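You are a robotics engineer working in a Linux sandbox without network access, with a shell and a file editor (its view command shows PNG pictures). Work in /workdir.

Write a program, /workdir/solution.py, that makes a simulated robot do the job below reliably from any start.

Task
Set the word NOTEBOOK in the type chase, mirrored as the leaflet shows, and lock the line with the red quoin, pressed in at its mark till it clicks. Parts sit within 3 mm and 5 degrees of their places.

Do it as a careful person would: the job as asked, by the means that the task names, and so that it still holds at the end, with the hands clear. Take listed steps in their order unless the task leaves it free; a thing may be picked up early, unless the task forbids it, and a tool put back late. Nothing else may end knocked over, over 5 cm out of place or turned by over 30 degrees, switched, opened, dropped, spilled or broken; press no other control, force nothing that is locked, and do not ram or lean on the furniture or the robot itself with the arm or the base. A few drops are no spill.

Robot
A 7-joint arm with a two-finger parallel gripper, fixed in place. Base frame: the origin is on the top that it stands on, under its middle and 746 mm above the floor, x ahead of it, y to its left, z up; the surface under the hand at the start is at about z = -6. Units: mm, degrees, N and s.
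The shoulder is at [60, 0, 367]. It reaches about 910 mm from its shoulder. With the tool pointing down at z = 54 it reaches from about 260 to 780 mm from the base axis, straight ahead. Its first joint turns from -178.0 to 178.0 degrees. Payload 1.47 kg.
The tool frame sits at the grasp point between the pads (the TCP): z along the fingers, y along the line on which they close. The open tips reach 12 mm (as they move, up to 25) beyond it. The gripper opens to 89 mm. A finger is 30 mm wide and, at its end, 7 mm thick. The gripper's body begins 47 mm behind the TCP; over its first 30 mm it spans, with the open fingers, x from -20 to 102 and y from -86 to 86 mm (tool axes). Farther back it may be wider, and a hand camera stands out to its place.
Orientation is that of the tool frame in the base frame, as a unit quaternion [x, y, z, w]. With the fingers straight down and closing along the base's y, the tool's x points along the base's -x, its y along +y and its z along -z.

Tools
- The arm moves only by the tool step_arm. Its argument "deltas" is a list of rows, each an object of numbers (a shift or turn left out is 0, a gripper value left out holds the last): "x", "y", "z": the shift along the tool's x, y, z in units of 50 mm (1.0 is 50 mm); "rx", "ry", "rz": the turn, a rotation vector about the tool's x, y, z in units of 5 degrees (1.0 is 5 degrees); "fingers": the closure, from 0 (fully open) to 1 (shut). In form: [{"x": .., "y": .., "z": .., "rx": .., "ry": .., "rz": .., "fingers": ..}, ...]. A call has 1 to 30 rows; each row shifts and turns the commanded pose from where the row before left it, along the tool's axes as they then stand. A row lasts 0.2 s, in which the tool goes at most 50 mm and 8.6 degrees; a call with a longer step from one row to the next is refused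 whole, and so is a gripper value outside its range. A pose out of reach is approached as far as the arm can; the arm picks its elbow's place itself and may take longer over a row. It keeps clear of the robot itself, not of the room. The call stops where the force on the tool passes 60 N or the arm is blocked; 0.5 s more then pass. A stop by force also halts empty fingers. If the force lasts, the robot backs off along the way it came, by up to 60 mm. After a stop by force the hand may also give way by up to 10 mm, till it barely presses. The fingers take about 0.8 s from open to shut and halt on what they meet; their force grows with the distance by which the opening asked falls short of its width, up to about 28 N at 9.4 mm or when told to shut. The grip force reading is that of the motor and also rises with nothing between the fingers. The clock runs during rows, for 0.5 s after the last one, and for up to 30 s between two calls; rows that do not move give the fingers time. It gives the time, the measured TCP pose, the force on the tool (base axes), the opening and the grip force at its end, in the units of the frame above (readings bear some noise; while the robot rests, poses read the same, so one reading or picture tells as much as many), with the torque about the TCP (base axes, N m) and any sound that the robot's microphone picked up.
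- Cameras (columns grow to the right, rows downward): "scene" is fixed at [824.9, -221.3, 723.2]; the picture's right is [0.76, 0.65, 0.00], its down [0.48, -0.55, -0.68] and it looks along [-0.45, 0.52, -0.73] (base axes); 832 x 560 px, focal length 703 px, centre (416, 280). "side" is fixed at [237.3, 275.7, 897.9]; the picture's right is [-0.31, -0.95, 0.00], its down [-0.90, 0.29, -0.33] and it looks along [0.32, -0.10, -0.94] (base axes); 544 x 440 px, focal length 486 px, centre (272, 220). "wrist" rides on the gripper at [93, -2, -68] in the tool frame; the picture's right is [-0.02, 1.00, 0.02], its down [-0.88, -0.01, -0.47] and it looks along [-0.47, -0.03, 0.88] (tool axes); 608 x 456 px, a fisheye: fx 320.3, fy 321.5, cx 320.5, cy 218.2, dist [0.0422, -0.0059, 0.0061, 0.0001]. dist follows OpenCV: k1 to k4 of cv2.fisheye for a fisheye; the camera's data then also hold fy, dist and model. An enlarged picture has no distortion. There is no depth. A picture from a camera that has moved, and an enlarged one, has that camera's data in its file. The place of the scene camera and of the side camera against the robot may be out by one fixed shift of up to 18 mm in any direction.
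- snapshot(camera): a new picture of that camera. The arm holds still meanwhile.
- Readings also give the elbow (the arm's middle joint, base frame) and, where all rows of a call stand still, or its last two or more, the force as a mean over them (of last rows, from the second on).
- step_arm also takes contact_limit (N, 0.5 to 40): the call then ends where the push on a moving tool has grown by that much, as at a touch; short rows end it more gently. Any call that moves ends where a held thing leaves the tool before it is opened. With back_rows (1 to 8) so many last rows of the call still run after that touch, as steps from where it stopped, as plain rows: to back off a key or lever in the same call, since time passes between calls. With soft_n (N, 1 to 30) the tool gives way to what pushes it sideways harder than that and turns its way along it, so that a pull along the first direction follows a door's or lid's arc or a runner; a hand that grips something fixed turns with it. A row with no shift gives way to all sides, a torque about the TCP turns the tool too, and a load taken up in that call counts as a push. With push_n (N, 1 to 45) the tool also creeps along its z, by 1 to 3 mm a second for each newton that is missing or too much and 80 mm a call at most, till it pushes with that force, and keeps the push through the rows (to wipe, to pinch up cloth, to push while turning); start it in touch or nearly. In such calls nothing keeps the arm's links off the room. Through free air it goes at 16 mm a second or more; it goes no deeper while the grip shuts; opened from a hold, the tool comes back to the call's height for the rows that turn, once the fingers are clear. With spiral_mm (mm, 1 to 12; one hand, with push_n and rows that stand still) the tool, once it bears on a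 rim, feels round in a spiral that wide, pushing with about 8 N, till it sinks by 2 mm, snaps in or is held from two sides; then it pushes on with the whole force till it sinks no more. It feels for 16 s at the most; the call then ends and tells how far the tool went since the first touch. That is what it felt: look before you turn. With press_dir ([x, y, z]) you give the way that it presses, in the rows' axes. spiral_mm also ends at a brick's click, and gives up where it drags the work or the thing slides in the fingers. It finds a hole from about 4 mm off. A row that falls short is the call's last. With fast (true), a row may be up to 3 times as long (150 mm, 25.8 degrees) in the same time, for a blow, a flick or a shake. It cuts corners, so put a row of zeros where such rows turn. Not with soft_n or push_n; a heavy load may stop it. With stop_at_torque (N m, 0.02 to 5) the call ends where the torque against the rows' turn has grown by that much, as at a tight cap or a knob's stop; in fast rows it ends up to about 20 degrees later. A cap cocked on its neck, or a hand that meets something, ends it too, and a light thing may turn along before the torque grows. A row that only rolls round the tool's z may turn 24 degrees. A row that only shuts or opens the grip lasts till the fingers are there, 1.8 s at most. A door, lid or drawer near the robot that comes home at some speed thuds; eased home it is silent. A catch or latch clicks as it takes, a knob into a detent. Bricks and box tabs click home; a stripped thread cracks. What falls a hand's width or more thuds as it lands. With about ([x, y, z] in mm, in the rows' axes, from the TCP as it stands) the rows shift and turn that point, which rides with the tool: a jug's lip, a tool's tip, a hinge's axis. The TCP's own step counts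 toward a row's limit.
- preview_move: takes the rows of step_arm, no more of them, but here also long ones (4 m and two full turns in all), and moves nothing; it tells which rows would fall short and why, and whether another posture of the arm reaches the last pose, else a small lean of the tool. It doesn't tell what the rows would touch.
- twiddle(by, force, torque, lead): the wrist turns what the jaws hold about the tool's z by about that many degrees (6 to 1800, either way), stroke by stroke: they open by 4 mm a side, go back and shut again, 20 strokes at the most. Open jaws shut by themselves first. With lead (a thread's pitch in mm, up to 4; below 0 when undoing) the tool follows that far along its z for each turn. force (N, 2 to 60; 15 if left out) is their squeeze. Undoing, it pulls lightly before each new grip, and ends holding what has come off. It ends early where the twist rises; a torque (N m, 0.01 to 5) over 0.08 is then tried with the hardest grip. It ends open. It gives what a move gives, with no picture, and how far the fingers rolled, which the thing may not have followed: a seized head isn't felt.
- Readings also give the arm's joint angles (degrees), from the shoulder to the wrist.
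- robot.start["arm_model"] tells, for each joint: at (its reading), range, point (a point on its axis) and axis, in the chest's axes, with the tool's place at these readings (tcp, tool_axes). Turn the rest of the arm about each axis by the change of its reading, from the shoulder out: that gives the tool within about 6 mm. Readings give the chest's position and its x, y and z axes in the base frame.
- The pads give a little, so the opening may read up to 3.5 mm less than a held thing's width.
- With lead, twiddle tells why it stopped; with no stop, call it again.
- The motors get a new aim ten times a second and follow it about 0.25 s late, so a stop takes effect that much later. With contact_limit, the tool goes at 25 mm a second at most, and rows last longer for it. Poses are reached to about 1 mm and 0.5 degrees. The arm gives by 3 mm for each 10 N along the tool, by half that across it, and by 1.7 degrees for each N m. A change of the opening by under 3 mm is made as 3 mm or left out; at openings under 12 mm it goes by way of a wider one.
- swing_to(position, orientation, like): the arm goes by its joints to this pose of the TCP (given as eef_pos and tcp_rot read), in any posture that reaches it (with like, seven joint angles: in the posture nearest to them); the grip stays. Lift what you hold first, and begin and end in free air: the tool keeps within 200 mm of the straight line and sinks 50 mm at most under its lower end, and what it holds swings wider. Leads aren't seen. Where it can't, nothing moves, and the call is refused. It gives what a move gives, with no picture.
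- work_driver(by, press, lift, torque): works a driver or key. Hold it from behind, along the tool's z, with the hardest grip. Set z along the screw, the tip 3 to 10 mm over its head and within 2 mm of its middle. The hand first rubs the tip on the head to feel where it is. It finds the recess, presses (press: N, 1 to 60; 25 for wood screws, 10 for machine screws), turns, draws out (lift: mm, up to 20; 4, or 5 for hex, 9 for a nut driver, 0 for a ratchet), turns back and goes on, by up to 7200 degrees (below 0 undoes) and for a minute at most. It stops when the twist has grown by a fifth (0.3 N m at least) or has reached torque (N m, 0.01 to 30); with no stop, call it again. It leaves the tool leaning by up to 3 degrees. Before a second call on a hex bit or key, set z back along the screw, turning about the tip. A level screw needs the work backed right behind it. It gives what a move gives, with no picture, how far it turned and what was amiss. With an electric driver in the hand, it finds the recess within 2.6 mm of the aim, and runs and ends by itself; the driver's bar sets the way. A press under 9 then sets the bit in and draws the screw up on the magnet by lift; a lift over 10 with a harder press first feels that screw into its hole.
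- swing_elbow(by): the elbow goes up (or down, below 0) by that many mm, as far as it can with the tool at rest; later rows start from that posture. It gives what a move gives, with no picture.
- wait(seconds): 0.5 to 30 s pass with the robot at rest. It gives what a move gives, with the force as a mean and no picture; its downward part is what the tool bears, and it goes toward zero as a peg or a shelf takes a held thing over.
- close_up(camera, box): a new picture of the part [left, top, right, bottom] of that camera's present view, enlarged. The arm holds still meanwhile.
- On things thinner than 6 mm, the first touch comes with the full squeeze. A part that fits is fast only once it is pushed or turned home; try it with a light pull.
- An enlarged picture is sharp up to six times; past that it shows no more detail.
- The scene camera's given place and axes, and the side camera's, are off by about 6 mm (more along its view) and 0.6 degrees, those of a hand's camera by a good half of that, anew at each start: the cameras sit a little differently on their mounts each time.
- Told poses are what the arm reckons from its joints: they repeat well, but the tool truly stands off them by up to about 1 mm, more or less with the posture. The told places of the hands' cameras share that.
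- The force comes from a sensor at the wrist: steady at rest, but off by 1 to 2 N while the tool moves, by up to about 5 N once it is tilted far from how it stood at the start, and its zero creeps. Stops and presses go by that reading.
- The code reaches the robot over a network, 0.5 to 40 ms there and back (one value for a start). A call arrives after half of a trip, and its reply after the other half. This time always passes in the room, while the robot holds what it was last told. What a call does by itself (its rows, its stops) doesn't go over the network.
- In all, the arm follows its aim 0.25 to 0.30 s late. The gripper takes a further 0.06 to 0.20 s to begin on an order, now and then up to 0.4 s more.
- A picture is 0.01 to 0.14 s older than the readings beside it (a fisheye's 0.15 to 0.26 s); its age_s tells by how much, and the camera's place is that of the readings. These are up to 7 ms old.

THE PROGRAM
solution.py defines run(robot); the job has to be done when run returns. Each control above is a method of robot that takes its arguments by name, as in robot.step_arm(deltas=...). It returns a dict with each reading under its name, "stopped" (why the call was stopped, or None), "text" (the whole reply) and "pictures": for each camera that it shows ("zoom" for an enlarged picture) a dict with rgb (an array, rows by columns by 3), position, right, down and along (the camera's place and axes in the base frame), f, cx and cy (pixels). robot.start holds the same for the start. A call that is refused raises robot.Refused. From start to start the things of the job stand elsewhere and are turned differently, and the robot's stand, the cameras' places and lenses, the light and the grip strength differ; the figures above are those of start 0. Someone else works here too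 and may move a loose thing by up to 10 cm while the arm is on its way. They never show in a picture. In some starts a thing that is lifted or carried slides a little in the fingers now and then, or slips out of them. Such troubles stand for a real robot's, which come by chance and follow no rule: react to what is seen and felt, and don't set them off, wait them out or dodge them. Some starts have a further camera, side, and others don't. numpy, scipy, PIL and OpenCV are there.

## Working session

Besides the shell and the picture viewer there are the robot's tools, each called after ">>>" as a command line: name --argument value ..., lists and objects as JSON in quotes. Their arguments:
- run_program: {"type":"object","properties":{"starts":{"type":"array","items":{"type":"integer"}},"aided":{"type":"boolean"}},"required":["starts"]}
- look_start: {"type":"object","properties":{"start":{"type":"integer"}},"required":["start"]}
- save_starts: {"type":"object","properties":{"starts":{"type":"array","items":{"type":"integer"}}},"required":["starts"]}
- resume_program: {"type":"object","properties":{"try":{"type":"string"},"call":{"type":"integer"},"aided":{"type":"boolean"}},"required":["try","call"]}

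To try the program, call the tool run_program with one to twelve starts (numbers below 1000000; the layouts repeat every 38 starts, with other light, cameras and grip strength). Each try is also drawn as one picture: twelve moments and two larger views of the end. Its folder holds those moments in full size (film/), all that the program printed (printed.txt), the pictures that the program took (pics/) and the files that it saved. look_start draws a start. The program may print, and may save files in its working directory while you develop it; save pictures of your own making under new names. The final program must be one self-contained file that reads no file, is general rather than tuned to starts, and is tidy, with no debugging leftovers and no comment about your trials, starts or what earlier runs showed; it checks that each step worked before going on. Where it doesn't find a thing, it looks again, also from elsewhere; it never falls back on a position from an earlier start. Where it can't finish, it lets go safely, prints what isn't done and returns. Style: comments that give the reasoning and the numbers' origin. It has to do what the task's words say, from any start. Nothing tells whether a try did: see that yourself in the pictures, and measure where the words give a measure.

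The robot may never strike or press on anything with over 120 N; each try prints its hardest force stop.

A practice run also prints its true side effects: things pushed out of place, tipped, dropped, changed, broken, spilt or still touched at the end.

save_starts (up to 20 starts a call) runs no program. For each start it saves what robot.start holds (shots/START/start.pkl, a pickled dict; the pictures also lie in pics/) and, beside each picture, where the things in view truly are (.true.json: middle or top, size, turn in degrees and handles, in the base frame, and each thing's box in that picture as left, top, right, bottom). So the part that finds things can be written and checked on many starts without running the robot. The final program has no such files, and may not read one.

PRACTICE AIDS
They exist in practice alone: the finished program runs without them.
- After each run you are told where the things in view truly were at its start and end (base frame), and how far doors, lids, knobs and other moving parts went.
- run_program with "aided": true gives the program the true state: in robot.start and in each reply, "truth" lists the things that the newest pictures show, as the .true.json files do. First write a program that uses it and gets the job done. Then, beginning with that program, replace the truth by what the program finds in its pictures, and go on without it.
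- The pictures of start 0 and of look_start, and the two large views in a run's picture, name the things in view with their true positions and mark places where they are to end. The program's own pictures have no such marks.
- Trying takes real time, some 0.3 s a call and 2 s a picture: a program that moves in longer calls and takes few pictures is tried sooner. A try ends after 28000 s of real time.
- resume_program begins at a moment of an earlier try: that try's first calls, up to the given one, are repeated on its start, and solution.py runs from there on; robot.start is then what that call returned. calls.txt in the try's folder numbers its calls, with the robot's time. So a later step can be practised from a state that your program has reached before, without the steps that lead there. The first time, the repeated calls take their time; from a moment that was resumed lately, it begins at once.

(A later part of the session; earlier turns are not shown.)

```bash
cd /workdir && cat src/30_chase.py src/40_pieces.py
```

```text
# ------------------------------------------------------------------ the chase

# The chase's frame: origin in the middle of the rails' top, x toward the end where the line
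# begins, y away from the label. Lengths are measured in calibrated close-ups and given for the
# size at which the type is 60 pt (21.2 mm); chase, type and quoin share one scale factor.
FRAME = (88.5, 20.0)                    # half length and half width over the rails
CHANNEL = (76.5, 11.0)                  # the same between the walls
CHANNEL_DEPTH = 11.0
PLATE = (110.0, 45.0)
PLATE_DEPTH, TABLE_DEPTH = 22.4, 32.6   # under the rails' top
LABEL = (-50.0, 50.0, -40.0, -26.0, -22.15)
MARK = (-75.5, -61.5, -18.95, -13.95, 0.35)


def spot_chase(view, around, half):
    """Best match (score, pose) of a dark plate with a pale label between two wooden trays."""
    step, radius = 4.0, 190
    rgb, seen = view.flat(Pose([*around[:2], 5.0]), half + radius, half + radius, step)
    layers = [np.where(seen, c, np.median(c)).astype(np.float32) for c in (lightness(rgb), warmth(rgb))]
    X, Y = np.meshgrid(ticks(radius, step), ticks(radius, step))
    n = len(X) // 2
    best = (-1.0, None)
    for yaw in range(0, 360, 6):
        x, y, _ = np.moveaxis(np.dstack([X, Y, 0 * X]) @ turn('z', yaw), -1, 0)
        plate = (abs(x) < PLATE[0]) & (abs(y) < PLATE[1])
        rails = (abs(x) < FRAME[0] + 6) & (abs(y) < FRAME[1] + 4)       # they mirror the room: any shade
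        label = (abs(x) < LABEL[1]) & (y > LABEL[2]) & (y < LABEL[3])
        trays = (abs(x) > 135) & (abs(y) < 60)
        score = (correlate(layers[0], 1.5 * label - plate, (abs(x) < 135) & (abs(y) < 75) & ~rails) * 0.7
                 + correlate(layers[1], 1.0 * trays, (abs(x) < 175) & (abs(y) < 75)) * 0.3)
        _, top, _, (col, row) = cv2.minMaxLoc(score * seen[n:-n, n:-n])
        if top > best[0]:
            grid = ticks(half + radius, step)[n:]
            best = (top, Pose([around[0] + grid[col], around[1] + grid[row], 5.0 + PLATE_DEPTH], turn('z', yaw)))
    return best


def correlate(image, pattern, window, floor=0.03):
    """Normalised correlation inside a window; contrast under floor counts as none."""
    window = (window / window.sum()).astype(np.float32)
    pattern = pattern - (pattern * window).sum()
    pattern = (pattern * window / np.sqrt((pattern ** 2 * window).sum())).astype(np.float32)
    image = image - image.mean()
    mean, square = (cv2.matchTemplate(i, window, cv2.TM_CCORR) for i in (image, image ** 2))
    return cv2.matchTemplate(image, pattern, cv2.TM_CCORR) / np.sqrt(np.maximum(square - mean ** 2, 0) + floor ** 2)


def chase_outlines():
    """The chase's sharpest outlines, each with the cue that is higher inside it."""
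    def bright(rgb):
        return rgb.mean(-1) / 100

    def red(rgb):
        return (rgb[..., 0] - rgb[..., 1]) / 100

    return [(*outline(-FRAME[0], FRAME[0], -FRAME[1], FRAME[1], 0, 5), bright),
            (*outline(*LABEL, 4), bright), (*outline(*MARK, 2), red)]


def snap_chase(view, chase):
    """Pulls a rough pose onto the outlines in one picture, by a search over shift, turn and size."""
    parts = chase_outlines()
    cues = [cv2.GaussianBlur(cue(view.rgb), (0, 0), 1.0) for _, _, cue in parts]
    shifts = np.array(list(itertools.product(ticks(15, 1.5), ticks(15, 1.5), [0]))) @ chase.R.T
    best = (-np.inf, None, None)
    for yaw, scale in itertools.product(ticks(5, 1), 1 + ticks(0.12, 0.02)):
        pose = chase.nudged([0, 0, 0, 0, 0, yaw])
        score = 0
        for (points, along, _), cue in zip(parts, cues):
            inner, outer = (sample(cue, view.project(pose(points * scale + side * np.cross(along, UP)) + shifts[:, None]))
                            for side in (-1.5, 1.5))
            score = score + np.clip(inner - outer, -0.5, 0.5).mean(1)
        if score.max() > best[0]:
            best = (score.max(), pose.shifted(shifts[score.argmax()]), scale)
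    return best[1:]


def finger_outline(opening):
    """The fingertips' ends and backs as the wrist camera sees them, in the tool's frame, with their directions."""
    ends = [(15, side * (opening / 2 + y), 23.6) for side in BOTH for y in np.linspace(3, 6, 10)]
    backs = [(15, side * (opening / 2 + 6.8), z) for side in BOTH for z in np.linspace(10, 20, 10)]
    return np.array(ends + backs), np.repeat([[0.0, 1.0, 0.0], UP], 20, 0)


def fit_chase(views, rough, fingers=None):
    """Chase pose, its scale and the wrist camera's mount error, from views at differing wrist turns.

    Also gives the share of the outlines that the pictures bear out within 0.4 mm. With fingers
    (a view of them, the tool's pose, the opening), the height of rough counts as felt by touch.
    """
    parts = chase_outlines()
    model = np.vstack([points for points, _, _ in parts])

    def edges(view, pose, scale, reach):
        found = [find_edges(view, pose(points * scale), along @ pose.R.T, reach, cue) for points, along, cue in parts]
        return [np.concatenate(column) for column in zip(*found)]

    def placed(x):
        return rough.nudged([*x[6:9], 0, 0, x[9]]), 1 + x[10]

    def camera(i, x):
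        return views[i].told.nudged(x[:6] + x[11 + 6 * i:17 + 6 * i])

    def residuals(x):
        pose, scale = placed(x)
        misses = [misfit(view, pose(model * scale), *edge, 0.06, camera(i, x)) for i, (view, edge) in enumerate(zip(views, found))]
        if tips:
            misses.append(misfit(fingers[0], *tips, 0.06, fingers[0].told.nudged(x[:6])))
        return np.concatenate(misses)

    # Unknowns: mount (told to be off by about 3 mm and 0.3 degrees), chase x, y, z, yaw and
    # scale, and for each view the little by which the arm stands off its told pose.
    spread = np.r_[3, 3, 3, 0.3, 0.3, 0.3, 30, 30, 0.1 if fingers else 6, 10, 0.06, np.tile([0.2] * 3 + [0.04] * 3, len(views))]
    x, tips = np.zeros(len(spread)), None
    found = [edges(view, *snap_chase(view, rough), 2.5) for view in views]
    for reach in (None, 2.5, 1.5, 1.0, 1.0):
        if reach:
            found = [edges(view, *placed(x), reach) for view in views]
        if reach and fingers:
            view, tool, opening = fingers
            points, along = finger_outline(opening)
            view.pose = view.told.nudged(x[:6])
            tips = (tool(points), *find_edges(view, tool(points), along @ tool.R.T, reach))
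        for _ in range(2):
            x = robust_step(residuals, x, 0 * x, spread, 0.4 * (reach or 4))
        for i, view in enumerate(views):
            view.pose = camera(i, x)
    return *placed(x), x[:6], (abs(residuals(x)) < 0.4).sum() / (len(model) * len(views))


# ------------------------------------------------------------------ type and quoin

# A piece's frame: origin in the middle of its body, axes as the chase's once it is set.
# Sizes and glyph shapes are measured in calibrated close-ups, at the chase's nominal scale.
WORD, QUOIN = 'NOTEBOOK', 'quoin'
WIDTH = {'N': 17.0, 'O': 18.5, 'T': 15.4, 'E': 13.7, 'B': 16.1, 'K': 17.7, 'A': 19.3, 'D': 20.0, 'L': 12.8, 'P': 14.2}
DEPTH, BODY, RELIEF = 21.1, 21.5, 1.9
QUOIN_SIZE, TAPER = (16.0, 20.7, 36.0), (3.0, 7.0)
SYMMETRIC = ('N', 'O', QUOIN)           # these look and fit the same after half a turn
GLYPH_STEP = 0.1


@functools.cache
def glyph(letter):
    """The mirrored glyph as a mask over +-16 mm, columns along x and rows along y."""
    x, y = np.meshgrid(ticks(16, GLYPH_STEP), ticks(16, GLYPH_STEP))
    w, h, t = WIDTH[letter] / 2 - 1.4, 8.25, 2.6

    def bar(low, left=-w):
        return (y > low) & (y < low + t) & (x > left)

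    def slant(x0, y0, x1, y1, across):
        return (abs(x - x0 - (y - y0) * (x1 - x0) / (y1 - y0)) < across / 2) & ((y - y0) * (y - y1) <= 0)

    def bowl(low, high, left, run, right=99):
        dx, dy, b = np.maximum(np.maximum(left + run - x, x - right + run), 0), y - (low + high) / 2, (high - low) / 2
        return (np.hypot(dx / run, dy / b) < 1) & (np.hypot(dx / (run - t), dy / (b - t)) > 1)

    stem = x > w - t
    shape = {'N': lambda: stem | (x < t - w) | slant(-5.8, -h, 5.8, h, 3.4),
             'O': lambda: bowl(-h, h, -w, w, w),
             'T': lambda: bar(h - t) | (abs(x) < t / 2),
             'E': lambda: stem | bar(-h) | bar(-1.0, -3.7) | bar(h - t),
             'B': lambda: stem | bowl(-0.85, h, -5.4, 4.55) | bowl(-h, 1.75, -w, 5.0),
             'K': lambda: stem | slant(-6.2, h, 5.2, -1.4, 4.3) | slant(-6.4, -h, 0.4, 0.4, 3.4),
             'A': lambda: slant(-6.8, -h, 0, h, 2.9) | slant(6.8, -h, 0, h, 2.9) | bar(-4.5, -4.5) & (x < 4.5),
             'D': lambda: stem | bowl(-h, h, -w, h),
             'L': lambda: stem | bar(-h),
             'P': lambda: stem | bowl(-2.3, h, -w, 5.3)}[letter]()
    return (shape & (abs(x) < w) & (abs(y) < h)).astype(np.float32)


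@functools.cache
def glyph_outline(letter):
    """Points along the glyph's outline, about a millimetre apart, and the outline's direction."""
    points, along = [], []
    for contour in cv2.findContours(glyph(letter).astype(np.uint8), cv2.RETR_LIST, cv2.CHAIN_APPROX_NONE)[0]:
        line = np.pad(contour[::-1, 0] * GLYPH_STEP - 16, ((0, 0), (0, 1)))
        ahead, behind = unit(np.roll(line, -5, 0) - line), unit(line - np.roll(line, 5, 0))
        keep = np.flatnonzero((ahead * behind).sum(1) > 0.9)[::10]
        along.append(unit(ahead + behind)[keep])
        points.append(line[keep] + np.cross(along[-1], UP) * GLYPH_STEP / 2)
    return np.vstack(points), np.vstack(along)


@functools.cache
def glyph_pattern(letter, yaw, step):
    """The turned glyph and its face, for correlating with a flat picture of that step."""
    x, y = np.meshgrid(ticks(13, step), ticks(13, step))
    local = (np.dstack([x, y, 0 * x]) @ turn('z', yaw))[..., :2]
    pattern = sample(cv2.GaussianBlur(glyph(letter), (0, 0), 0.6 * step / GLYPH_STEP), (local + 16) / GLYPH_STEP)
    return pattern, (abs(local) < [WIDTH[letter] / 2 - 0.3, DEPTH / 2 - 0.6]).all(-1)


def glyph_cue(rgb):
    """The glyph is brighter than its face, above all in red and green."""
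    return np.log(rgb[..., :2].mean(-1) + 15)


def prism_edges(profile, half_depth, count):
    """Points on the edges of an anticlockwise (x, z) profile drawn out along y.

    With each point come the edge's direction and the normals of the two faces that meet there.
    """
    corners = np.insert(np.array(profile, float), 1, 0, axis=1)
    following, y = np.roll(corners, -1, 0), np.array([0.0, 1.0, 0.0])
    normals = unit(np.cross(y, following - corners))
    edges = [(a - half_depth * y, a + half_depth * y, m, n) for a, m, n in zip(corners, np.roll(normals, 1, 0), normals)]
    edges += [(a + side * half_depth * y, b + side * half_depth * y, n, side * y)
              for a, b, n in zip(corners, following, normals) for side in BOTH]
    a, b, m, n = np.repeat(np.array(edges), count, 0).transpose(1, 0, 2)
    share = np.tile((np.arange(count) + 1) / (count + 1), len(edges))[:, None]
    return a + share * (b - a), unit(b - a), np.stack([m, n], 1)


class Piece(Box):
    """A letter, the quoin, or (kind None) a block whose face has not been read."""

    def __init__(self, kind, pose, scale, half=None):
        if half is None:
            half = scale * np.array(QUOIN_SIZE if kind == QUOIN else (WIDTH[kind], DEPTH, BODY)) / 2
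        super().__init__(pose, half)
        self.kind, self.scale = kind, scale

    def at(self, pose):
        return Piece(self.kind, pose, self.scale, self.half)

    @property
    def name(self):
        return self.kind or 'a block'

    @property
    def face(self):
        """The plane of the glyph's top."""
        return self.pose @ Pose([0, 0, self.half[2] + RELIEF * self.scale])

    @property
    def bulk(self):
        """The room it takes, with the glyph's relief."""
        extra = UP * (0 if self.kind == QUOIN else RELIEF * self.scale / 2)
        return Box(self.pose @ Pose(extra), self.half + extra)

    @property
    def upright(self):
        return self.pose.R[2, 2] > np.cos(np.radians(8))

    @property
    def footing(self):
        """Half sizes for judging which way it tips: the quoin's foot is tapered."""
        return self.half - [TAPER[0] * (self.kind == QUOIN), 0, 0]

    def levelled(self):
        """Turned about its middle so that the face on which it would come to rest is level."""
        axis = (abs(self.pose.R[2]) / self.footing).argmax()
        top = self.pose.R[:, axis] * np.sign(self.pose.R[2, axis])
        return self.at(Pose(self.pose.p, Rotation.align_vectors([UP], [top])[0].as_matrix() @ self.pose.R))

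    def edges(self):
        x, y, z = self.half - [0.09, 0.09, 0]       # bevelled edges show that much inside the true size
        dx, dz = np.multiply(TAPER, self.scale)
        foot = [(-x, dz - z), (dx - x, -z), (x - dx, -z), (x, dz - z)] if self.kind == QUOIN else [(-x, -z), (x, -z)]
        return prism_edges([*foot, (x, z), (-x, z)], y, 10)

    def facing(self, view):
        return unit(view.pose.p - self.face.p) @ self.pose.R[:, 2]

    def likeness(self, view):
        """How well the picture shows this glyph at this very place, from -1 to 1."""
        step = 0.5
        rgb, _ = view.flat(self.face, 13 * self.scale, 13 * self.scale, step * self.scale)
        pattern, face = glyph_pattern(self.kind, 0, step)
        # Seen aslant, the relief's flanks show, and so does whatever lies beyond the face: both are left out.
        sight, grid = self.face.local(view.pose.p), np.indices(face.shape).T
        deeper = [grid - share * RELIEF / step * sight[:2] / sight[2] for share in (0.25, 0.5, 0.75, 1)]
        bare = (np.max([sample(pattern, at) for at in deeper], 0) < 0.3) & (sample(np.float32(face), deeper[-1]) > 0.5)
        return float(correlate(glyph_cue(rgb), pattern, bare | (pattern > 0.5), floor=0.05)[0, 0])


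def match_glyphs(view, plane, half, scale, yaws, letters=WIDTH, step=0.7):
    """The best place of each letter's glyph on a plane within +-half: (score, letter, pose), best first."""
    rgb, _ = view.flat(plane, (half + 13) * scale, (half + 13) * scale, step * scale)
    image, found = glyph_cue(rgb), {}
    for letter, yaw in itertools.product(letters, yaws):
        score = correlate(image, *glyph_pattern(letter, yaw, step), floor=0.08)
        _, top, _, place = cv2.minMaxLoc(score)
        if top > found.get(letter, (-2,))[0]:
            shift = (np.array(place) - len(score) // 2) * step * scale
            found[letter] = (top, letter, plane @ Pose([*shift, 0], turn('z', yaw)))
    return sorted(found.values(), key=lambda match: -match[0])


def fit_piece(piece, views, frame=np.eye(3), spread=(3, 3, 3, 8, 8, 8)):
    """Fits the piece's edges to the pictures; gives it and the share of its edges borne out.

    spread tells how freely it may shift along and turn about the axes of frame.
    """
    points, along, normals = piece.edges()
    spread = np.array(spread, float)

    def placed(x):
        return Pose(piece.pose.p + frame @ x[:3], spin(frame @ x[3:]) @ piece.pose.R)

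    def seek(view, pose, reach):
        sight = unit(pose.local(view.pose.p) - points)
        shown = (normals @ sight[..., None]).max((1, 2)) > 0.12
        parts = [(points[shown], along[shown], None, 0.025)]
        if piece.kind in WIDTH and piece.at(pose).facing(view) > 0.3:
            line, way = glyph_outline(piece.kind)
            line = line * piece.scale + UP * (piece.half[2] + RELIEF * piece.scale)
            # Where the relief's flank shows, it is unclear which of its two edges is found.
            clean = np.cross(way, UP) @ unit(pose.local(view.pose.p)) < 0.12
            parts.append((line[clean], way[clean], glyph_cue, 0.1))
        for model, way, cue, least in parts:
            free = ~view.hidden(pose(model))
            if free.any():
                yield view, model[free], (*find_edges(view, pose(model[free]), way[free] @ pose.R.T, reach, cue), least)

    def residuals(x):
        pose = placed(x)
        return np.concatenate([[], *(misfit(view, pose(model), *edges) for view, model, edges in found)])

    x = np.zeros(6)
    for reach in (2.2, 1.2, 0.7, 0.5):
        found = [part for view in views for part in seek(view, placed(x), reach)]
        for _ in range(2):
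            x = robust_step(residuals, x, 0 * x, spread, 0.35 * reach)
    return piece.at(placed(x)), (abs(residuals(x)) < 0.35).sum() / max(sum(len(model) for _, model, _ in found), 15)


class EdgeMap:
    """For twelve directions, each pixel's distance (mm) from the nearest edge that runs that way."""

    def __init__(self, view, around):
        self.view = view
        self.shrink = min(1.0, 3.5 / view.px_per_mm(around))
        rgb = cv2.resize(view.rgb, None, fx=self.shrink, fy=self.shrink, interpolation=cv2.INTER_AREA)
        self.rgb = cv2.GaussianBlur(rgb, (0, 0), 0.9)
        dx, dy = (cv2.Sobel(np.sqrt(self.rgb + 8), cv2.CV_32F, *order) for order in ((1, 0), (0, 1)))
        size = np.sqrt((dx ** 2 + dy ** 2).sum(-1))
        angle = 0.5 * np.arctan2(2 * (dx * dy).sum(-1), (dx ** 2 - dy ** 2).sum(-1))
        # The thresholds lie some three and five times over the grain of a plain surface.
        edges = cv2.Canny(*((100 * size * f(angle)).astype(np.int16) for f in (np.cos, np.sin)), 90, 170, L2gradient=True) > 0
        self.distance = np.array([
            cv2.distanceTransform((~(edges & (np.cos(2 * (angle - k * np.pi / 12)) > 0.87))).astype(np.uint8), cv2.DIST_L2, 3)
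            for k in range(12)]).clip(0, 1000) / (self.shrink * view.px_per_mm(around))

    def index(self, points):
        pixels = (self.view.project(points) + 0.5) * self.shrink
        column, row = np.moveaxis(np.clip(pixels, 0, np.array(self.rgb.shape[1::-1]) - 1).astype(int), -1, 0)
        return row, column

    def score(self, p, R, half, soft, colour):
        """For a stack of cuboids: how near their visible edges are to the picture's, plus their faces' colour."""
        points, along, normals = prism_edges([(-1, -1), (1, -1), (1, 1), (-1, 1)], 1, 3)
        to_world = half[:, :, None] * R.transpose(0, 2, 1)
        sight = unit(((self.view.pose.p - p)[:, None] @ R)[:, 0])
        shown = np.clip(8 * (normals @ sight.T).max(1).T, 0, 1)
        way = self.view.project(p[:, None] + R.transpose(0, 2, 1)) - self.view.project(p)[:, None]
        direction = np.round(np.arctan2(way[..., 0], -way[..., 1]) * 12 / np.pi).astype(int)[:, abs(along).argmax(1)] % 12
        near = 1 / (1 + (self.distance[(direction, *self.index(p[:, None] + points @ to_world))] / soft) ** 2)
        inside = colour(self.rgb[self.index(p[:, None] + 0.7 * points[1::3] @ to_world)])
        return (near * shown).sum(1) / shown.sum(1) + 0.3 * inside.mean(1)


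def brassy(rgb):
    return np.clip(warmth(rgb) / 0.5, 0, 1)


def reddish(rgb):
    return np.clip(redness(rgb) / 0.3, 0, 1)


def search_cuboid(views, around, sizes, colour, level):
    """The cuboid near around that best explains the pictures, by an annealed random search.

    sizes are the least and greatest half sizes; with level, it rests on one of its faces.
    """
    maps, rng, n = [EdgeMap(view, around) for view in views], np.random.default_rng(0), 12000
    p, half = around + rng.normal(size=(n, 3)) * [6, 6, 4], rng.uniform(*sizes, size=(n, 3))
    R = turn('z', rng.uniform(0, 180, n)) @ np.array([np.eye(3), turn('x', 90), turn('y', 90)])[rng.integers(3, size=n)]
    if not level:
        R = Rotation.random(n, random_state=0).as_matrix()
    for soft, kept in zip(np.geomspace(2.5, 0.4, 14), np.geomspace(400, 8, 14).astype(int)):
        score = np.mean([edges.score(p, R, half, soft, colour) for edges in maps], 0)
        # Each brood sends on only its best, so that rival solutions stay alive for a while.
        best = np.arange(0, len(p), 12) + score.reshape(-1, 12).argmax(1)
        best = np.repeat(best[np.argsort(-score[best])[:kept]], 12)
        p, R, half, top = p[best], R[best], half[best], score[best[0]]
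        noise = rng.normal(size=(3, len(p), 3)) * 0.5 * soft * (np.arange(len(p)) % 12 > 0)[:, None]
        p, half = p + noise[0], np.clip(half + noise[1] / 2, *sizes)
        R = spin(5 * noise[2] * (UP if level else 1)) @ R
    return Box(Pose(p[0], R[0]), half[0]), top


def certainty(piece, support, views):
    """From 0 to 1: how well edges and glyph bear a fitted piece out. Right fits give over 0.7."""
    views = [view for view in views if piece.kind in WIDTH and piece.facing(view) > 0.35]
    if not views:
        return support
    weights = [piece.facing(view) - 0.3 for view in views]
    return (support + np.average([piece.likeness(view) for view in views], weights=weights)) / 2


def best_fit(guesses, views, **options):
    """Fits each guess; gives the certainty of the best and that piece."""
    fits = [fit_piece(guess, views, **options) for guess in guesses]
    return max([(0.0, None)] + [(certainty(*fit, views), fit[0]) for fit in fits], key=lambda fit: fit[0])


def letters_under(face, letter, scale):
    """Letters that the word doesn't need have sizes of their own."""
    return [Piece(letter, face @ Pose([0, 0, -size * (BODY / 2 + RELIEF)]), size)
            for size in ([scale] if letter in WORD else [0.94, 0.98, 1.02, 1.06])]


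def standing_letters(views, spot, table, scale):
    """Guesses for an upright letter near the spot: read in the steepest view, its height from the others."""
    steepest = max(views, key=lambda view: unit(view.pose.p - spot)[2])
    guesses = []
    for score, letter, face in match_glyphs(steepest, Pose(spot + 11 * UP), 17, scale, range(0, 360, 10))[:3]:
        if score > 0.6:
            sight = steepest.pose.p - face.p
            # It may stand on anything from the table to the rails.
            heights = table + scale * (BODY + RELIEF) + np.arange(-3, 36, 1.0)
            faces = [face.shifted(sight * (z - face.p[2]) / sight[2]) for z in heights]
            face = max(faces, key=lambda face: sum(letters_under(face, letter, scale)[-1].likeness(view) for view in views))
            guesses += letters_under(face, letter, scale)
    return guesses


def block_sides(block, scale):
    """The four ways in which a cuboid with its width along x can be a letter."""
    return [Piece(None, block.pose @ Pose(R=turn('x', roll)), scale, block.half) for roll in range(0, 360, 90)]


def block_letters(block, views, scale):
    """Guesses for the letter on whichever side of the cuboid shows a glyph."""
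    guesses = []
    for side in block_sides(block, scale):
        view = max(views, key=side.facing)
        if side.facing(view) > 0.4:
            for score, letter, face in match_glyphs(view, side.face, 3, scale, (0, 180), step=0.5)[:3]:
                if score > 0.5:
                    guesses += letters_under(Pose(side.face.p, face.R), letter, scale)
    return guesses


def find_cuboid(views, spot, scale, red):
    """The best cuboid of the quoin's or a letter's size near the spot, or None. Real ones score about 1."""
    sizes = [QUOIN_SIZE] * 2 if red else [(width, DEPTH, DEPTH) for width in (12.5, 20.5)]
    block, score = max((search_cuboid(views, spot, scale * np.array(sizes) / 2, reddish if red else brassy, level)
                        for level in (True, False)), key=lambda found: found[1])
    return block if score > 0.72 else None


def find_again(piece, view, tool=None):
    """The piece's certainty and pose, after it may have slid and turned: where it rests, or in that tool's fingers."""
    if tool:        # one picture hardly tells its distance, but a held piece slides mostly toward the tips
        frame, spread, reach = tool.R @ turn('x', 90), (0.17, 3, 1, 0.3, 0.3, 3), (3, 12, 36)
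    else:
        frame, spread, reach = np.eye(3), (3, 3, 0.2, 0.3, 0.3, 8), (8, 8, 21)
    found = best_fit([piece], [view], frame=frame, spread=spread)
    if found[0] > 0.78:
        return found
    x, y, angle = (grid.ravel() for grid in np.meshgrid(*map(ticks, reach, (1, 1, 3))))
    p, R = piece.pose.p + np.column_stack([x, y, 0 * x]) @ frame.T, spin(np.outer(angle, frame[:, 2])) @ piece.pose.R
    score = EdgeMap(view, piece.pose.p).score(p, R, np.tile(piece.half, (len(p), 1)), 0.8, reddish if piece.kind == QUOIN else brassy)
    fits = [found]
    for _ in range(8):
        i = (score - abs(angle) / 500).argmax()
        fits.append(best_fit([piece.at(Pose(p[i], R[i]))], [view], frame=frame, spread=spread))
        score[(norm(p - p[i]) < 3) & (abs(angle - angle[i]) < 10)] = 0
    # In one picture a cuboid turned toward the eye can look much like one turned away: a large turn needs better proof.
    return max(fits, key=lambda fit: fit[0] - piece.pose.angle_to(fit[1].pose) / 150)


def quoin_ends(block, scale):
    return [Piece(QUOIN, block.pose @ Pose(R=turn('x', roll)), scale) for roll in (0, 180)]
```

```bash
cd /workdir && cat src/45_survey.py src/50_arm.py
```

```text
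# ------------------------------------------------------------------ views from above

TRAY_HEIGHT, RIM_HEIGHT = 10.5, 4.5     # the trays' boards, and their pockets' rims on top
MAP_HALF, MAP_STEP = (520, 372), 1.5    # round the chase, up to the wall and just short of the table's front edge


def map_points(plane):
    x, y = np.meshgrid(*(ticks(half, MAP_STEP) for half in MAP_HALF))
    return plane(np.dstack([x, y, 0 * x]))


def colour_maps(view, plane):
    """Warmth, redness and lightness on a plane, each against the table's, which fills most of any view."""
    rgb, seen = view.flat(plane, *MAP_HALF, MAP_STEP)
    rgb = cv2.GaussianBlur(rgb, (0, 0), 0.7)
    cues = np.array([warmth(rgb), redness(rgb), lightness(rgb)])
    table = seen & (cues[1] <= np.percentile(cues[1][seen], 40))
    return np.where(seen, cues - np.median(cues[:, table], 1)[:, None, None], np.nan)


def find_trays(views, ground):
    """The trays' boards: large, warm in some view, and table-green in none. They lie square to the chase."""
    warm, red, light = np.swapaxes([colour_maps(view, ground.shifted(TRAY_HEIGHT * UP)) for view in views], 0, 1)
    wood = ((warm > 0.13).any(0) & ~((warm < 0.08) & (red < 0.03) & (light > -0.45)).any(0)).astype(np.uint8)
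    solid = cv2.morphologyEx(cv2.morphologyEx(wood, cv2.MORPH_CLOSE, np.ones((15, 15))), cv2.MORPH_OPEN, np.ones((55, 55)))
    xs, ys = (ticks(half, MAP_STEP) for half in MAP_HALF)
    trays = []
    for left, top, width, height, _ in cv2.connectedComponentsWithStats(solid)[2][1:]:
        part = wood[top:top + height, left:left + width]
        columns, rows = left + np.flatnonzero(part.mean(0) > 0.6), top + np.flatnonzero(part.mean(1) > 0.6)
        if len(columns) and len(rows):
            trays.append(Box.spanning(ground, xs[columns[[0, -1]]], ys[rows[[0, -1]]], (-5, TRAY_HEIGHT)))
    return trays


def find_leaflet(views, ground):
    """The leaflet's foot (pose, half length): the long straight step from green to white behind the chase."""
    best = (150 * 0.015 / MAP_STEP, None)       # at least 150 mm of it have to show
    maps = np.array([colour_maps(view, ground)[1] for view in views], np.float32)
    x, y = np.meshgrid(ticks(430, MAP_STEP), np.arange(100, 290, MAP_STEP))
    for yaw in ticks(20, 0.5):
        pixels = ((np.dstack([x, y, 0 * x]) @ turn('z', yaw).T)[..., :2] + MAP_HALF) / MAP_STEP
        red = np.array([sample(layer, pixels) for layer in maps])
        step = np.clip(red[:, 4:] - red[:, :-4], 0, 0.04)
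        gain = np.nansum(step, 0) / np.maximum(np.isfinite(step).sum(0), 1) - 0.018
        total = gain.cumsum(1)
        run = total - np.minimum.accumulate(total, 1)
        row, end = np.unravel_index(run.argmax(), run.shape)
        if run[row, end] > best[0]:
            ends = x[0, [total[row, :end].argmin(), end]]
            foot = ground @ Pose(R=turn('z', yaw)) @ Pose([ends.mean(), y[row + 2, 0], 0])
            best = (run[row, end], (foot, np.ptp(ends) / 2))
    return best[1]


class Clues:
    """The brass and red patches of one view that nothing known accounts for yet."""

    def __init__(self, view, ground, trays, rails):
        self.eye = view.pose.p
        warm, red, _ = np.nan_to_num(colour_maps(view, ground))
        chosen = warm > 0.2
        # On wood, brass shows as warmer still; the rims' shaded sides do too, but only as thin lines.
        broad = cv2.morphologyEx(warm, cv2.MORPH_OPEN, np.ones((3, 3)))[chosen]
        self.points = map_points(ground)[chosen]
        self.red = (red - 0.35 * warm > 0.21)[chosen]       # brass stays under 0.17, the quoin over 0.25
        self.open, self.height = np.ones(len(broad), bool), np.full(len(broad), 13.0)
        on_table = ~rails.hides(self.eye, self.points, 15)
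        for tray in trays:
            over = tray.hides(self.eye, self.points, 3)
            if over.any():
                self.open[over] = broad[over] > np.median(broad[over]) + 0.13
                self.height[over] += 8
                on_table &= ~over
        # A patch as large as five pieces is something else, a foil roll say. It stands where it is nearest to the eye.
        mask = np.zeros(chosen.shape, np.uint8)
        mask[chosen] = on_table
        patches = cv2.connectedComponents(mask)[1][chosen]
        self.bulky = []
        for label in np.flatnonzero(np.bincount(patches)[1:] * MAP_STEP ** 2 > 3000) + 1:
            points = self.points[patches == label]
            foot = points[norm(points - self.eye).argmin()]
            self.bulky.append(Box(Pose(foot + 25 * unit((foot - self.eye) * [1, 1, 0])), [45, 45, 260]))
            self.open[patches == label] = False

    def explain(self, box, margin):
        self.open &= ~box.hides(self.eye, self.points, margin)

    def area_of(self, box):
        return box.hides(self.eye, self.points[self.open], 1).sum() * MAP_STEP ** 2

    def strongest(self):
        """Area (mm2) of the densest patch, its place, and whether it is red."""
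        points = self.points[self.open]
        if not len(points):
            return 0, None, False
        densest = points[cKDTree(points).query_ball_point(points, 14, return_length=True).argmax()]
        near = norm(points - densest) < 17
        middle = points[near].mean(0)
        sight = self.eye - middle
        spot = middle + sight * self.height[self.open][near].mean() / sight[2]
        return near.sum() * MAP_STEP ** 2, spot, self.red[self.open][near].mean() > 0.4


# ------------------------------------------------------------------ the arm

FULL_OPENING = 89.0
TIP = 25.4              # the tips' reach beyond the TCP at the openings used here
PAD = 15.5              # half a finger's width, with half a millimetre to spare
# The robot's own stand as the fixed cameras show it: deck, foot, first link and mast.
STAND = [Box.spanning(Pose(), (-170, 143), (-138, 210), (68, 106)),
         Box.spanning(Pose(), (-125, 125), (-90, 90), (-20, 70)),
         Box.spanning(Pose(), (-10, 130), (-70, 70), (100, 440)),
         Box.spanning(Pose(), (-140, -50), (120, 210), (100, 1000))]


class Trouble(Exception):
    """A step did not work out; the caller may look again and retry."""


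class Refusal(Trouble):
    """The robot refused a call, and nothing moved."""


class OutOfReach(Trouble):
    """No grasp can be carried out on this piece as it lies."""


class Moved(Trouble):
    """The piece was found a little way off, so the plan has to be made anew."""


def awkwardness(q):
    """Grows as the elbow swings aside or folds up, and as the wrist twists or bends back toward the forearm."""
    excess = np.array([abs(q[:, 2]), q[:, 3] - 160, abs(q[:, 4]) - 95, -q[:, 5] - 10, abs(q[:, 6]) - 130])
    return np.maximum(excess, 0).T @ (1 / np.array([40, 8, 25, 25, 25]))


class Kinematics:
    """The arm's joints, from the model given at the start. Everything works on stacks of poses."""

    def __init__(self, start):
        model = start['arm_model']
        chest = Pose(start['chest position'], np.transpose(start['chest axes']))
        self.zero = np.array(model['at'])
        self.low, self.high = np.transpose(model['range'])
        self.points, self.axes = chest(model['point']), unit(model['axis'] @ chest.R.T)
        self.tool = Pose(chest(model['tcp']), Rotation.from_quat(start['tcp_rot']).as_matrix())

    def forward(self, q):
        """Tool places and axes, and each joint's point and axis."""
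        angles = np.radians(q - self.zero)[:, :, None, None]
        R, shift, points, axes = np.tile(np.eye(3), (len(q), 1, 1)), 0, [], []
        for j, (point, axis) in enumerate(zip(self.points, self.axes)):
            points.append(R @ point + shift)
            axes.append(R @ axis)
            K = np.cross(np.eye(3), axis)
            R = R @ (np.eye(3) + np.sin(angles[:, j]) * K + (1 - np.cos(angles[:, j])) * (K @ K))
            shift = points[-1] - R @ point
        return R @ self.tool.p + shift, R @ self.tool.R, np.stack(points, 1), np.stack(axes, 1)

    def descend(self, p, R, q, rounds=30):
        """Damped least squares from the postures q; keeps the elbow up and off the joints' ends."""
        q = np.array(np.broadcast_to(q, (len(p), 7)), float)
        spare = np.array([10, 8, 10, 4, 10, 6, 12])
        low, high = self.low + spare, self.high - spare
        low[3] = 32     # straighter than this, the arm has no reach left for corrections
        for _ in range(rounds):
            at, axes_now, points, axes = self.forward(q)
            miss = np.hstack([(p - at) / 300, np.radians(spin_of(R @ axes_now.transpose(0, 2, 1)))])
            Jt = np.concatenate([np.cross(axes, at[:, None] - points) / 300, axes], 2)
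            wish = np.clip(q, low, high)
            pull = 1.0 * (wish != q)
            wish[:, 2], pull[:, 2] = 0, 1e-3
            normal = Jt @ Jt.transpose(0, 2, 1) + (pull[:, None] + 2e-3) * np.eye(7)
            move = np.linalg.solve(normal, Jt @ miss[..., None] + (pull * np.radians(wish - q))[..., None])[..., 0]
            q += np.degrees(move) / np.maximum(1, abs(move).max(1, keepdims=True) / 0.5)
        return q, (norm(miss) < 0.008) & (abs(np.clip(q, low, high) - q).max(1) < 3) & (abs(q[:, 2]) < 60)

    def solve(self, p, R, now):
        """The handiest posture for each pose and its cost, which is infinite out of reach."""
        seeds = np.tile(np.array([now, [0, 30, 0, 120, 0, 50, 0], [0, 45, 0, 140, 0, -45, 0]])[:, None], (1, len(p), 1))
        seeds[:, :, 0] = np.degrees(np.arctan2(p[:, 1], p[:, 0] - self.points[0, 0])) - seeds[:, :, 2]
        seeds, goals, axes = seeds.reshape(-1, 7), np.tile(p, (3, 1)), np.tile(R, (3, 1, 1))
        rest = self.forward(seeds)[1].transpose(0, 2, 1) @ axes
        roll = np.degrees(np.arctan2(rest[:, 1, 0] - rest[:, 0, 1], rest[:, 0, 0] + rest[:, 1, 1]))
        seeds[:, 6] = (seeds[:, 6] + roll + 180) % 360 - 180
        q, reached = self.descend(goals, axes, seeds)
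        cost = np.where(reached, norm(q - now) / 200 + awkwardness(q), np.inf).reshape(3, -1)
        return q.reshape(3, -1, 7)[cost.argmin(0), np.arange(len(p))], cost.min(0)


def hand_boxes(narrowest, widest):
    """Middles and half sizes of cuboids round the hand while its opening stays in that range.

    From close-ups of the hand; all but the fingers have some 5 mm added.
    """
    inner, outer = narrowest / 2, widest / 2
    spans = [((-20, 20), (-outer - 23, outer + 23), (-47, -12)),                      # links
             ((-11, 11), (-64 - 0.6 * outer, 64 + 0.6 * outer), (-80, -26)),          # knuckles
             ((-28, 34), (-56, 56), (-100, -41)), ((-43, 43), (-60, 60), (-200, -100)),   # body
             ((-61, -28), (-26, 26), (-122, -72))]                                    # box on its back
    for side in (-1, 1):
        spans.append(((-PAD, PAD), sorted((side * inner, side * (outer + 7))), (-15, TIP)))
        spans.append(((-8, 8), sorted((side * inner, side * (outer + 14))), (-15, TIP - 7)))
    spans = np.array(spans, float)
    return spans.mean(2), np.ptp(spans, axis=2) / 2


class Arm:
    """Moves the hand clear of the given obstacles and takes pictures with its camera."""

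    def __init__(self, robot):
        self.robot, self.reading = robot, robot.start
        self.kinematics = Kinematics(robot.start)
        self.aim = self.tool            # rows count from the commanded pose, not the measured one
        self.lens = View(robot.start['pictures']['wrist'])
        self.bracket = self.tool.inverse() @ self.lens.told
        self.mount = np.zeros(6)
        self.load = None                # the Box in the fingers, in the tool's frame
        self.at_rest = True
        self.clicked = False

    @property
    def tool(self):
        return Pose(self.reading['eef_pos'], Rotation.from_quat(self.reading['tcp_rot']).as_matrix())

    @property
    def joints(self):
        return np.array(self.reading['joint angles'], float)

    @property
    def opening(self):
        return self.reading['opening']

    @property
    def force(self):
        return np.array(self.reading['wrist_force'], float)

    @property
    def eye(self):
        """The camera in the tool's frame."""
        return self.bracket.nudged(self.mount)

    def call(self, name, **arguments):
        try:
            self.reading = getattr(self.robot, name)(**arguments)
        except self.robot.Refused as refusal:
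            raise Refusal(f'{name} was refused: {refusal}') from None
        self.at_rest = name == 'wait'
        self.clicked |= bool(re.search(r'heard:.*(click|snap)', self.reading['text']))
        stopped = self.reading['stopped']
        if self.load and 'left the tool' in (stopped or ''):
            name, self.load, self.aim = self.load.name, None, self.tool
            raise Trouble(f'{name} slipped out of the fingers')
        return stopped

    # -------------------------------------------------------------- clearance

    def hand_gap(self, p, R, obstacles, openings=None, load=None):
        """Least gap between hand (and load) and the obstacles, for each tool pose; 30 means clear."""
        middles, halves = hand_boxes(*(openings or (self.opening, self.opening)))
        camera = self.eye([0, 0, -13])      # the middle of its 26 mm housing, on a stalk from the body
        balls = p[:, None] + np.array([camera, (camera + [35, 0, -120]) / 2]) @ R.transpose(0, 2, 1)
        spine = p[:, None] + np.array([5, -50, -110, -170])[:, None] * R[:, None, :, 2]
        gap = np.full(len(p), 30.0)
        for box in obstacles:
            gap = np.minimum(gap, (box.distance(balls) - [26, 20]).min(1))
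            near = np.flatnonzero((box.distance(spine).min(1) < 115) & (gap > -5))
            if len(near):
                gap[near] = np.minimum(gap[near], box.gap(p[near], R[near], middles, halves))
                if load:
                    gap[near] = np.minimum(gap[near], box.gap(p[near] + R[near] @ load.pose.p, R[near] @ load.pose.R,
                                                              np.zeros((1, 3)), load.half[None]))
        return gap

    def link_gap(self, q, obstacles):
        """The same for wrist and forearm, as balls round their joints; the robot minds its own stand."""
        p, R, points, axes = self.kinematics.forward(q)
        elbow, wrist = points[:, 3], points[:, 4]
        housings = [points[:, 6], p - 262 * R[:, :, 2], wrist + 40 * axes[:, 5], wrist - 40 * axes[:, 5]]
        balls = np.stack(housings + [wrist + (elbow - wrist) * k for k in (0, 0.25, 0.5, 0.75, 1)], 1)
        return np.min([(box.distance(balls) - [60, 62, 58, 58, 70, 85, 85, 80, 80]).min(1)
                       for box in obstacles if box not in STAND], 0)

    def postures(self, p, R, obstacles):
        q, cost = self.kinematics.solve(p, R, self.joints)
        return q, np.where(self.link_gap(q, obstacles) > 10, cost, np.inf)

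    def way_is_clear(self, chain, obstacles):
        """Whether turning the joints evenly from posture to posture keeps a margin to the obstacles."""
        share = np.linspace(0, 1, int(abs(np.diff(chain, axis=0)).max() / 1.5) + 3)[:, None]
        q = np.vstack([a + (b - a) * share for a, b in zip(chain, chain[1:])])
        p, R = self.kinematics.forward(q)[:2]
        # A swing that sags or bulges more than this would be replaced by one that the robot chooses itself.
        for leg in p.reshape(-1, len(share), 3):
            if leg[:, 2].min() < leg[[0, -1], 2].min() - 35 or norm(leg - leg[0] - (leg[-1] - leg[0]) * share).max() > 150:
                return False
        gap = np.minimum(self.hand_gap(p, R, obstacles, load=self.load), self.link_gap(q, obstacles))
        # The ends may be close to something; in between the arm moves fast and strays farther from its path.
        wanted = np.minimum(min(gap[0], 12) + 0.1 * norm(p - p[0]), np.clip(gap[-1], 0, 12) + 0.1 * norm(p - p[-1]))
        return (gap >= np.minimum(wanted, 28) - 1).all()

    def way_up(self, tool, upward, rise, obstacles, opening, load=None):
        """A clear straight move from tool that gains rise mm, or None. It slants where the stand's deck overhangs."""
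        share = np.linspace(0, 1, 25)[:, None]
        R = np.tile(tool.R, (len(share), 1, 1))
        for slant in (0, 20, -20, 35, -35, 48, -48, 58, -58):
            way = spin(slant * tool.R[:, 1]) @ upward
            way *= rise / max(way[2], 0.3)
            gap = self.hand_gap(tool.p + share * way, R, obstacles, (opening, opening), load)
            if gap.min() > min(gap[0], 1) - 0.3 and gap[-1] > min(gap[0] + rise / 4, 8):
                return way
        return None

    # -------------------------------------------------------------- motion

    def swing(self, pose, q):
        """False if the robot finds no way there."""
        try:
            stopped = self.call('swing_to', position=pose.p.tolist(), like=q.tolist(),
                                orientation=Rotation.from_matrix(pose.R).as_quat().tolist())
        except Refusal:
            return False
        self.aim = pose
        if stopped or norm(self.tool.p - pose.p) > 5:
            self.aim = self.tool
            raise Trouble(f'a swing ended early: {stopped}')
        return True

    def routes(self, goal, q, obstacles):
        """Clear ways to the goal, lowest first, each a list of stations (pose, posture)."""
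        start, here = self.joints, self.tool.p
        if self.way_is_clear([start, q], obstacles):
            yield [(goal, q)]
        for height, shares in itertools.product((110, 160, 230, 320), ([0.5], [0], [1], [0, 1], [0, 0.33, 0.67, 1])):
            seeds = start + np.outer(shares, q - start)
            on_arc, R = self.kinematics.forward(seeds)[:2]
            for p in (here + np.outer(shares, goal.p - here), on_arc):
                p[:, 2] = np.maximum(p[:, 2], height)
                radius = norm(p[:, :2])[:, None]
                p[:, :2] *= np.clip(radius, 170 + height / 2, 920 - height * 1.2) / radius      # the reach at that height
                between, reached = self.kinematics.descend(p, R, seeds)
                if reached.all() and self.way_is_clear([start, *between, q], obstacles):
                    yield [*zip(map(Pose, p, R), between), (goal, q)]

    def travel(self, goal, obstacles):
        """Swings to the goal; False if there is no clear way that the robot accepts."""
        p, R, before = goal.p[None], goal.R[None], self.reading
        q, cost = self.postures(p, R, obstacles)
        if np.isfinite(cost[0]) and self.hand_gap(p, R, obstacles, load=self.load)[0] > 0:
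            for stations in itertools.islice(self.routes(goal, q[0], obstacles), 2):
                if all(self.swing(*station) for station in stations):
                    return True
                if self.reading is not before:
                    break
        return False

    def rows(self, waypoints, stride):
        """Rows of step_arm along straight lines through the waypoints, stride mm each at most."""
        rows, pose = [], self.aim
        for goal in waypoints:
            twist = spin_of(pose.R.T @ goal.R)
            n = int(max(norm(goal.p - pose.p) / stride, norm(twist) / 6)) + 1
            for i in range(n):
                shift = (goal.p - pose.p) @ pose.R @ spin(twist * i / n)
                rows.append(dict(zip(('x', 'y', 'z', 'rx', 'ry', 'rz'), (np.r_[shift / 50, twist / 5] / n).tolist())))
            pose = goal
        return rows

    def can_follow(self, waypoints):
        return 'fall short' not in self.robot.preview_move(deltas=self.rows(waypoints, 12))['text']

    def slide(self, goal, stride=15, **options):
        """Goes straight to the goal; gives why it stopped early, or None."""
        start, rows = self.aim, self.rows([goal], stride)
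        for i in range(0, len(rows), 30):
            stopped = self.call('step_arm', deltas=rows[i:i + 30], **options)
            if stopped:
                way = goal.p - start.p
                share = np.clip((self.tool.p - start.p) @ way / (way @ way + 1e-9), 0, 1)
                self.aim = Pose(start.p + share * way, start.R @ spin(share * spin_of(start.R.T @ goal.R)))
                if norm(self.aim.p - self.tool.p) > 4:
                    self.aim = self.tool
                return stopped
        self.aim = goal
        return None

    def unwind(self):
        """Rises over all that stands on a bench. A wrist rolled to its end forces the elbow aside, so both are eased."""
        tool, roll = self.tool, self.joints[6] - np.clip(self.joints[6], -60, 60)
        self.slide(Pose([*tool.p[:2], max(tool.p[2], 340)], tool.R), 25)
        if abs(self.joints[2]) > 30:
            self.slide(self.aim @ Pose(R=turn('z', -roll)))
            self.call('swing_elbow', by=300)

    def set_opening(self, width):
        self.call('step_arm', deltas=[{'fingers': float(np.clip(1 - width / FULL_OPENING, 0, 1))}])

    def settle(self):
        """Pictures lag by up to a quarter second and forces are steady only at rest."""
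        if not self.at_rest:
            self.call('wait', seconds=0.5)

    # -------------------------------------------------------------- looking

    def close_up(self, target, radius):
        """An enlarged wrist picture of the ball of that radius round the target."""
        self.settle()
        camera = self.tool @ self.eye
        middle = self.lens.project(target, camera)
        half = max(self.lens.f[0] * np.arctan(radius / norm(target - camera.p)), 40)
        middle = np.clip(middle, 20, self.lens.size - 20)
        box = np.r_[np.maximum(middle - half, 0), np.minimum(middle + half, self.lens.size)]
        view = View(self.robot.close_up(camera='wrist', box=box.astype(int).tolist())['pictures']['zoom'], self.mount)
        view.screens = [Box.spanning(self.tool, 14.5 * BOTH, sorted(side * (self.opening / 2 + np.array([0, 7]))), (-45, TIP - 1))
                        for side in BOTH]
        return view

    def point_camera(self, target, eyes, obstacles, heading=None):
        """Brings the camera to the first workable one of the places eyes, with the target in sight.

        heading, if given, is the way in which the camera should stand out from the hand.
        """
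        # The target lies 10 to 25 degrees inward of the tool's axis: in the picture, clear of the fingers.
        aims = np.array([turn('z', roll) @ turn('x', side) @ turn('y', inward)
                         for roll in range(0, 360, 24) for side in (-20, 0, 20) for inward in (10, 25)])
        for eye in eyes:
            R = Rotation.align_vectors([unit(target - eye)], [UP])[0].as_matrix() @ aims
            lean = np.degrees(np.arccos(-R[:, 2, 2]))
            keep = lean < 60
            if heading is not None:
                keep &= unit(R[:, :2, 0]) @ heading[:2] > 0.9
            R, lean = R[keep], lean[keep]
            p = eye - R @ self.eye.p
            keep = self.hand_gap(p, R, obstacles) > 18
            if not keep.any():
                continue
            p, R = p[keep], R[keep]
            cost = self.postures(p, R, obstacles)[1] + lean[keep] / 60
            for i in np.argsort(cost)[:3]:
                if np.isfinite(cost[i]) and self.travel(Pose(p[i], R[i]), obstacles):
                    return True
        return False
```

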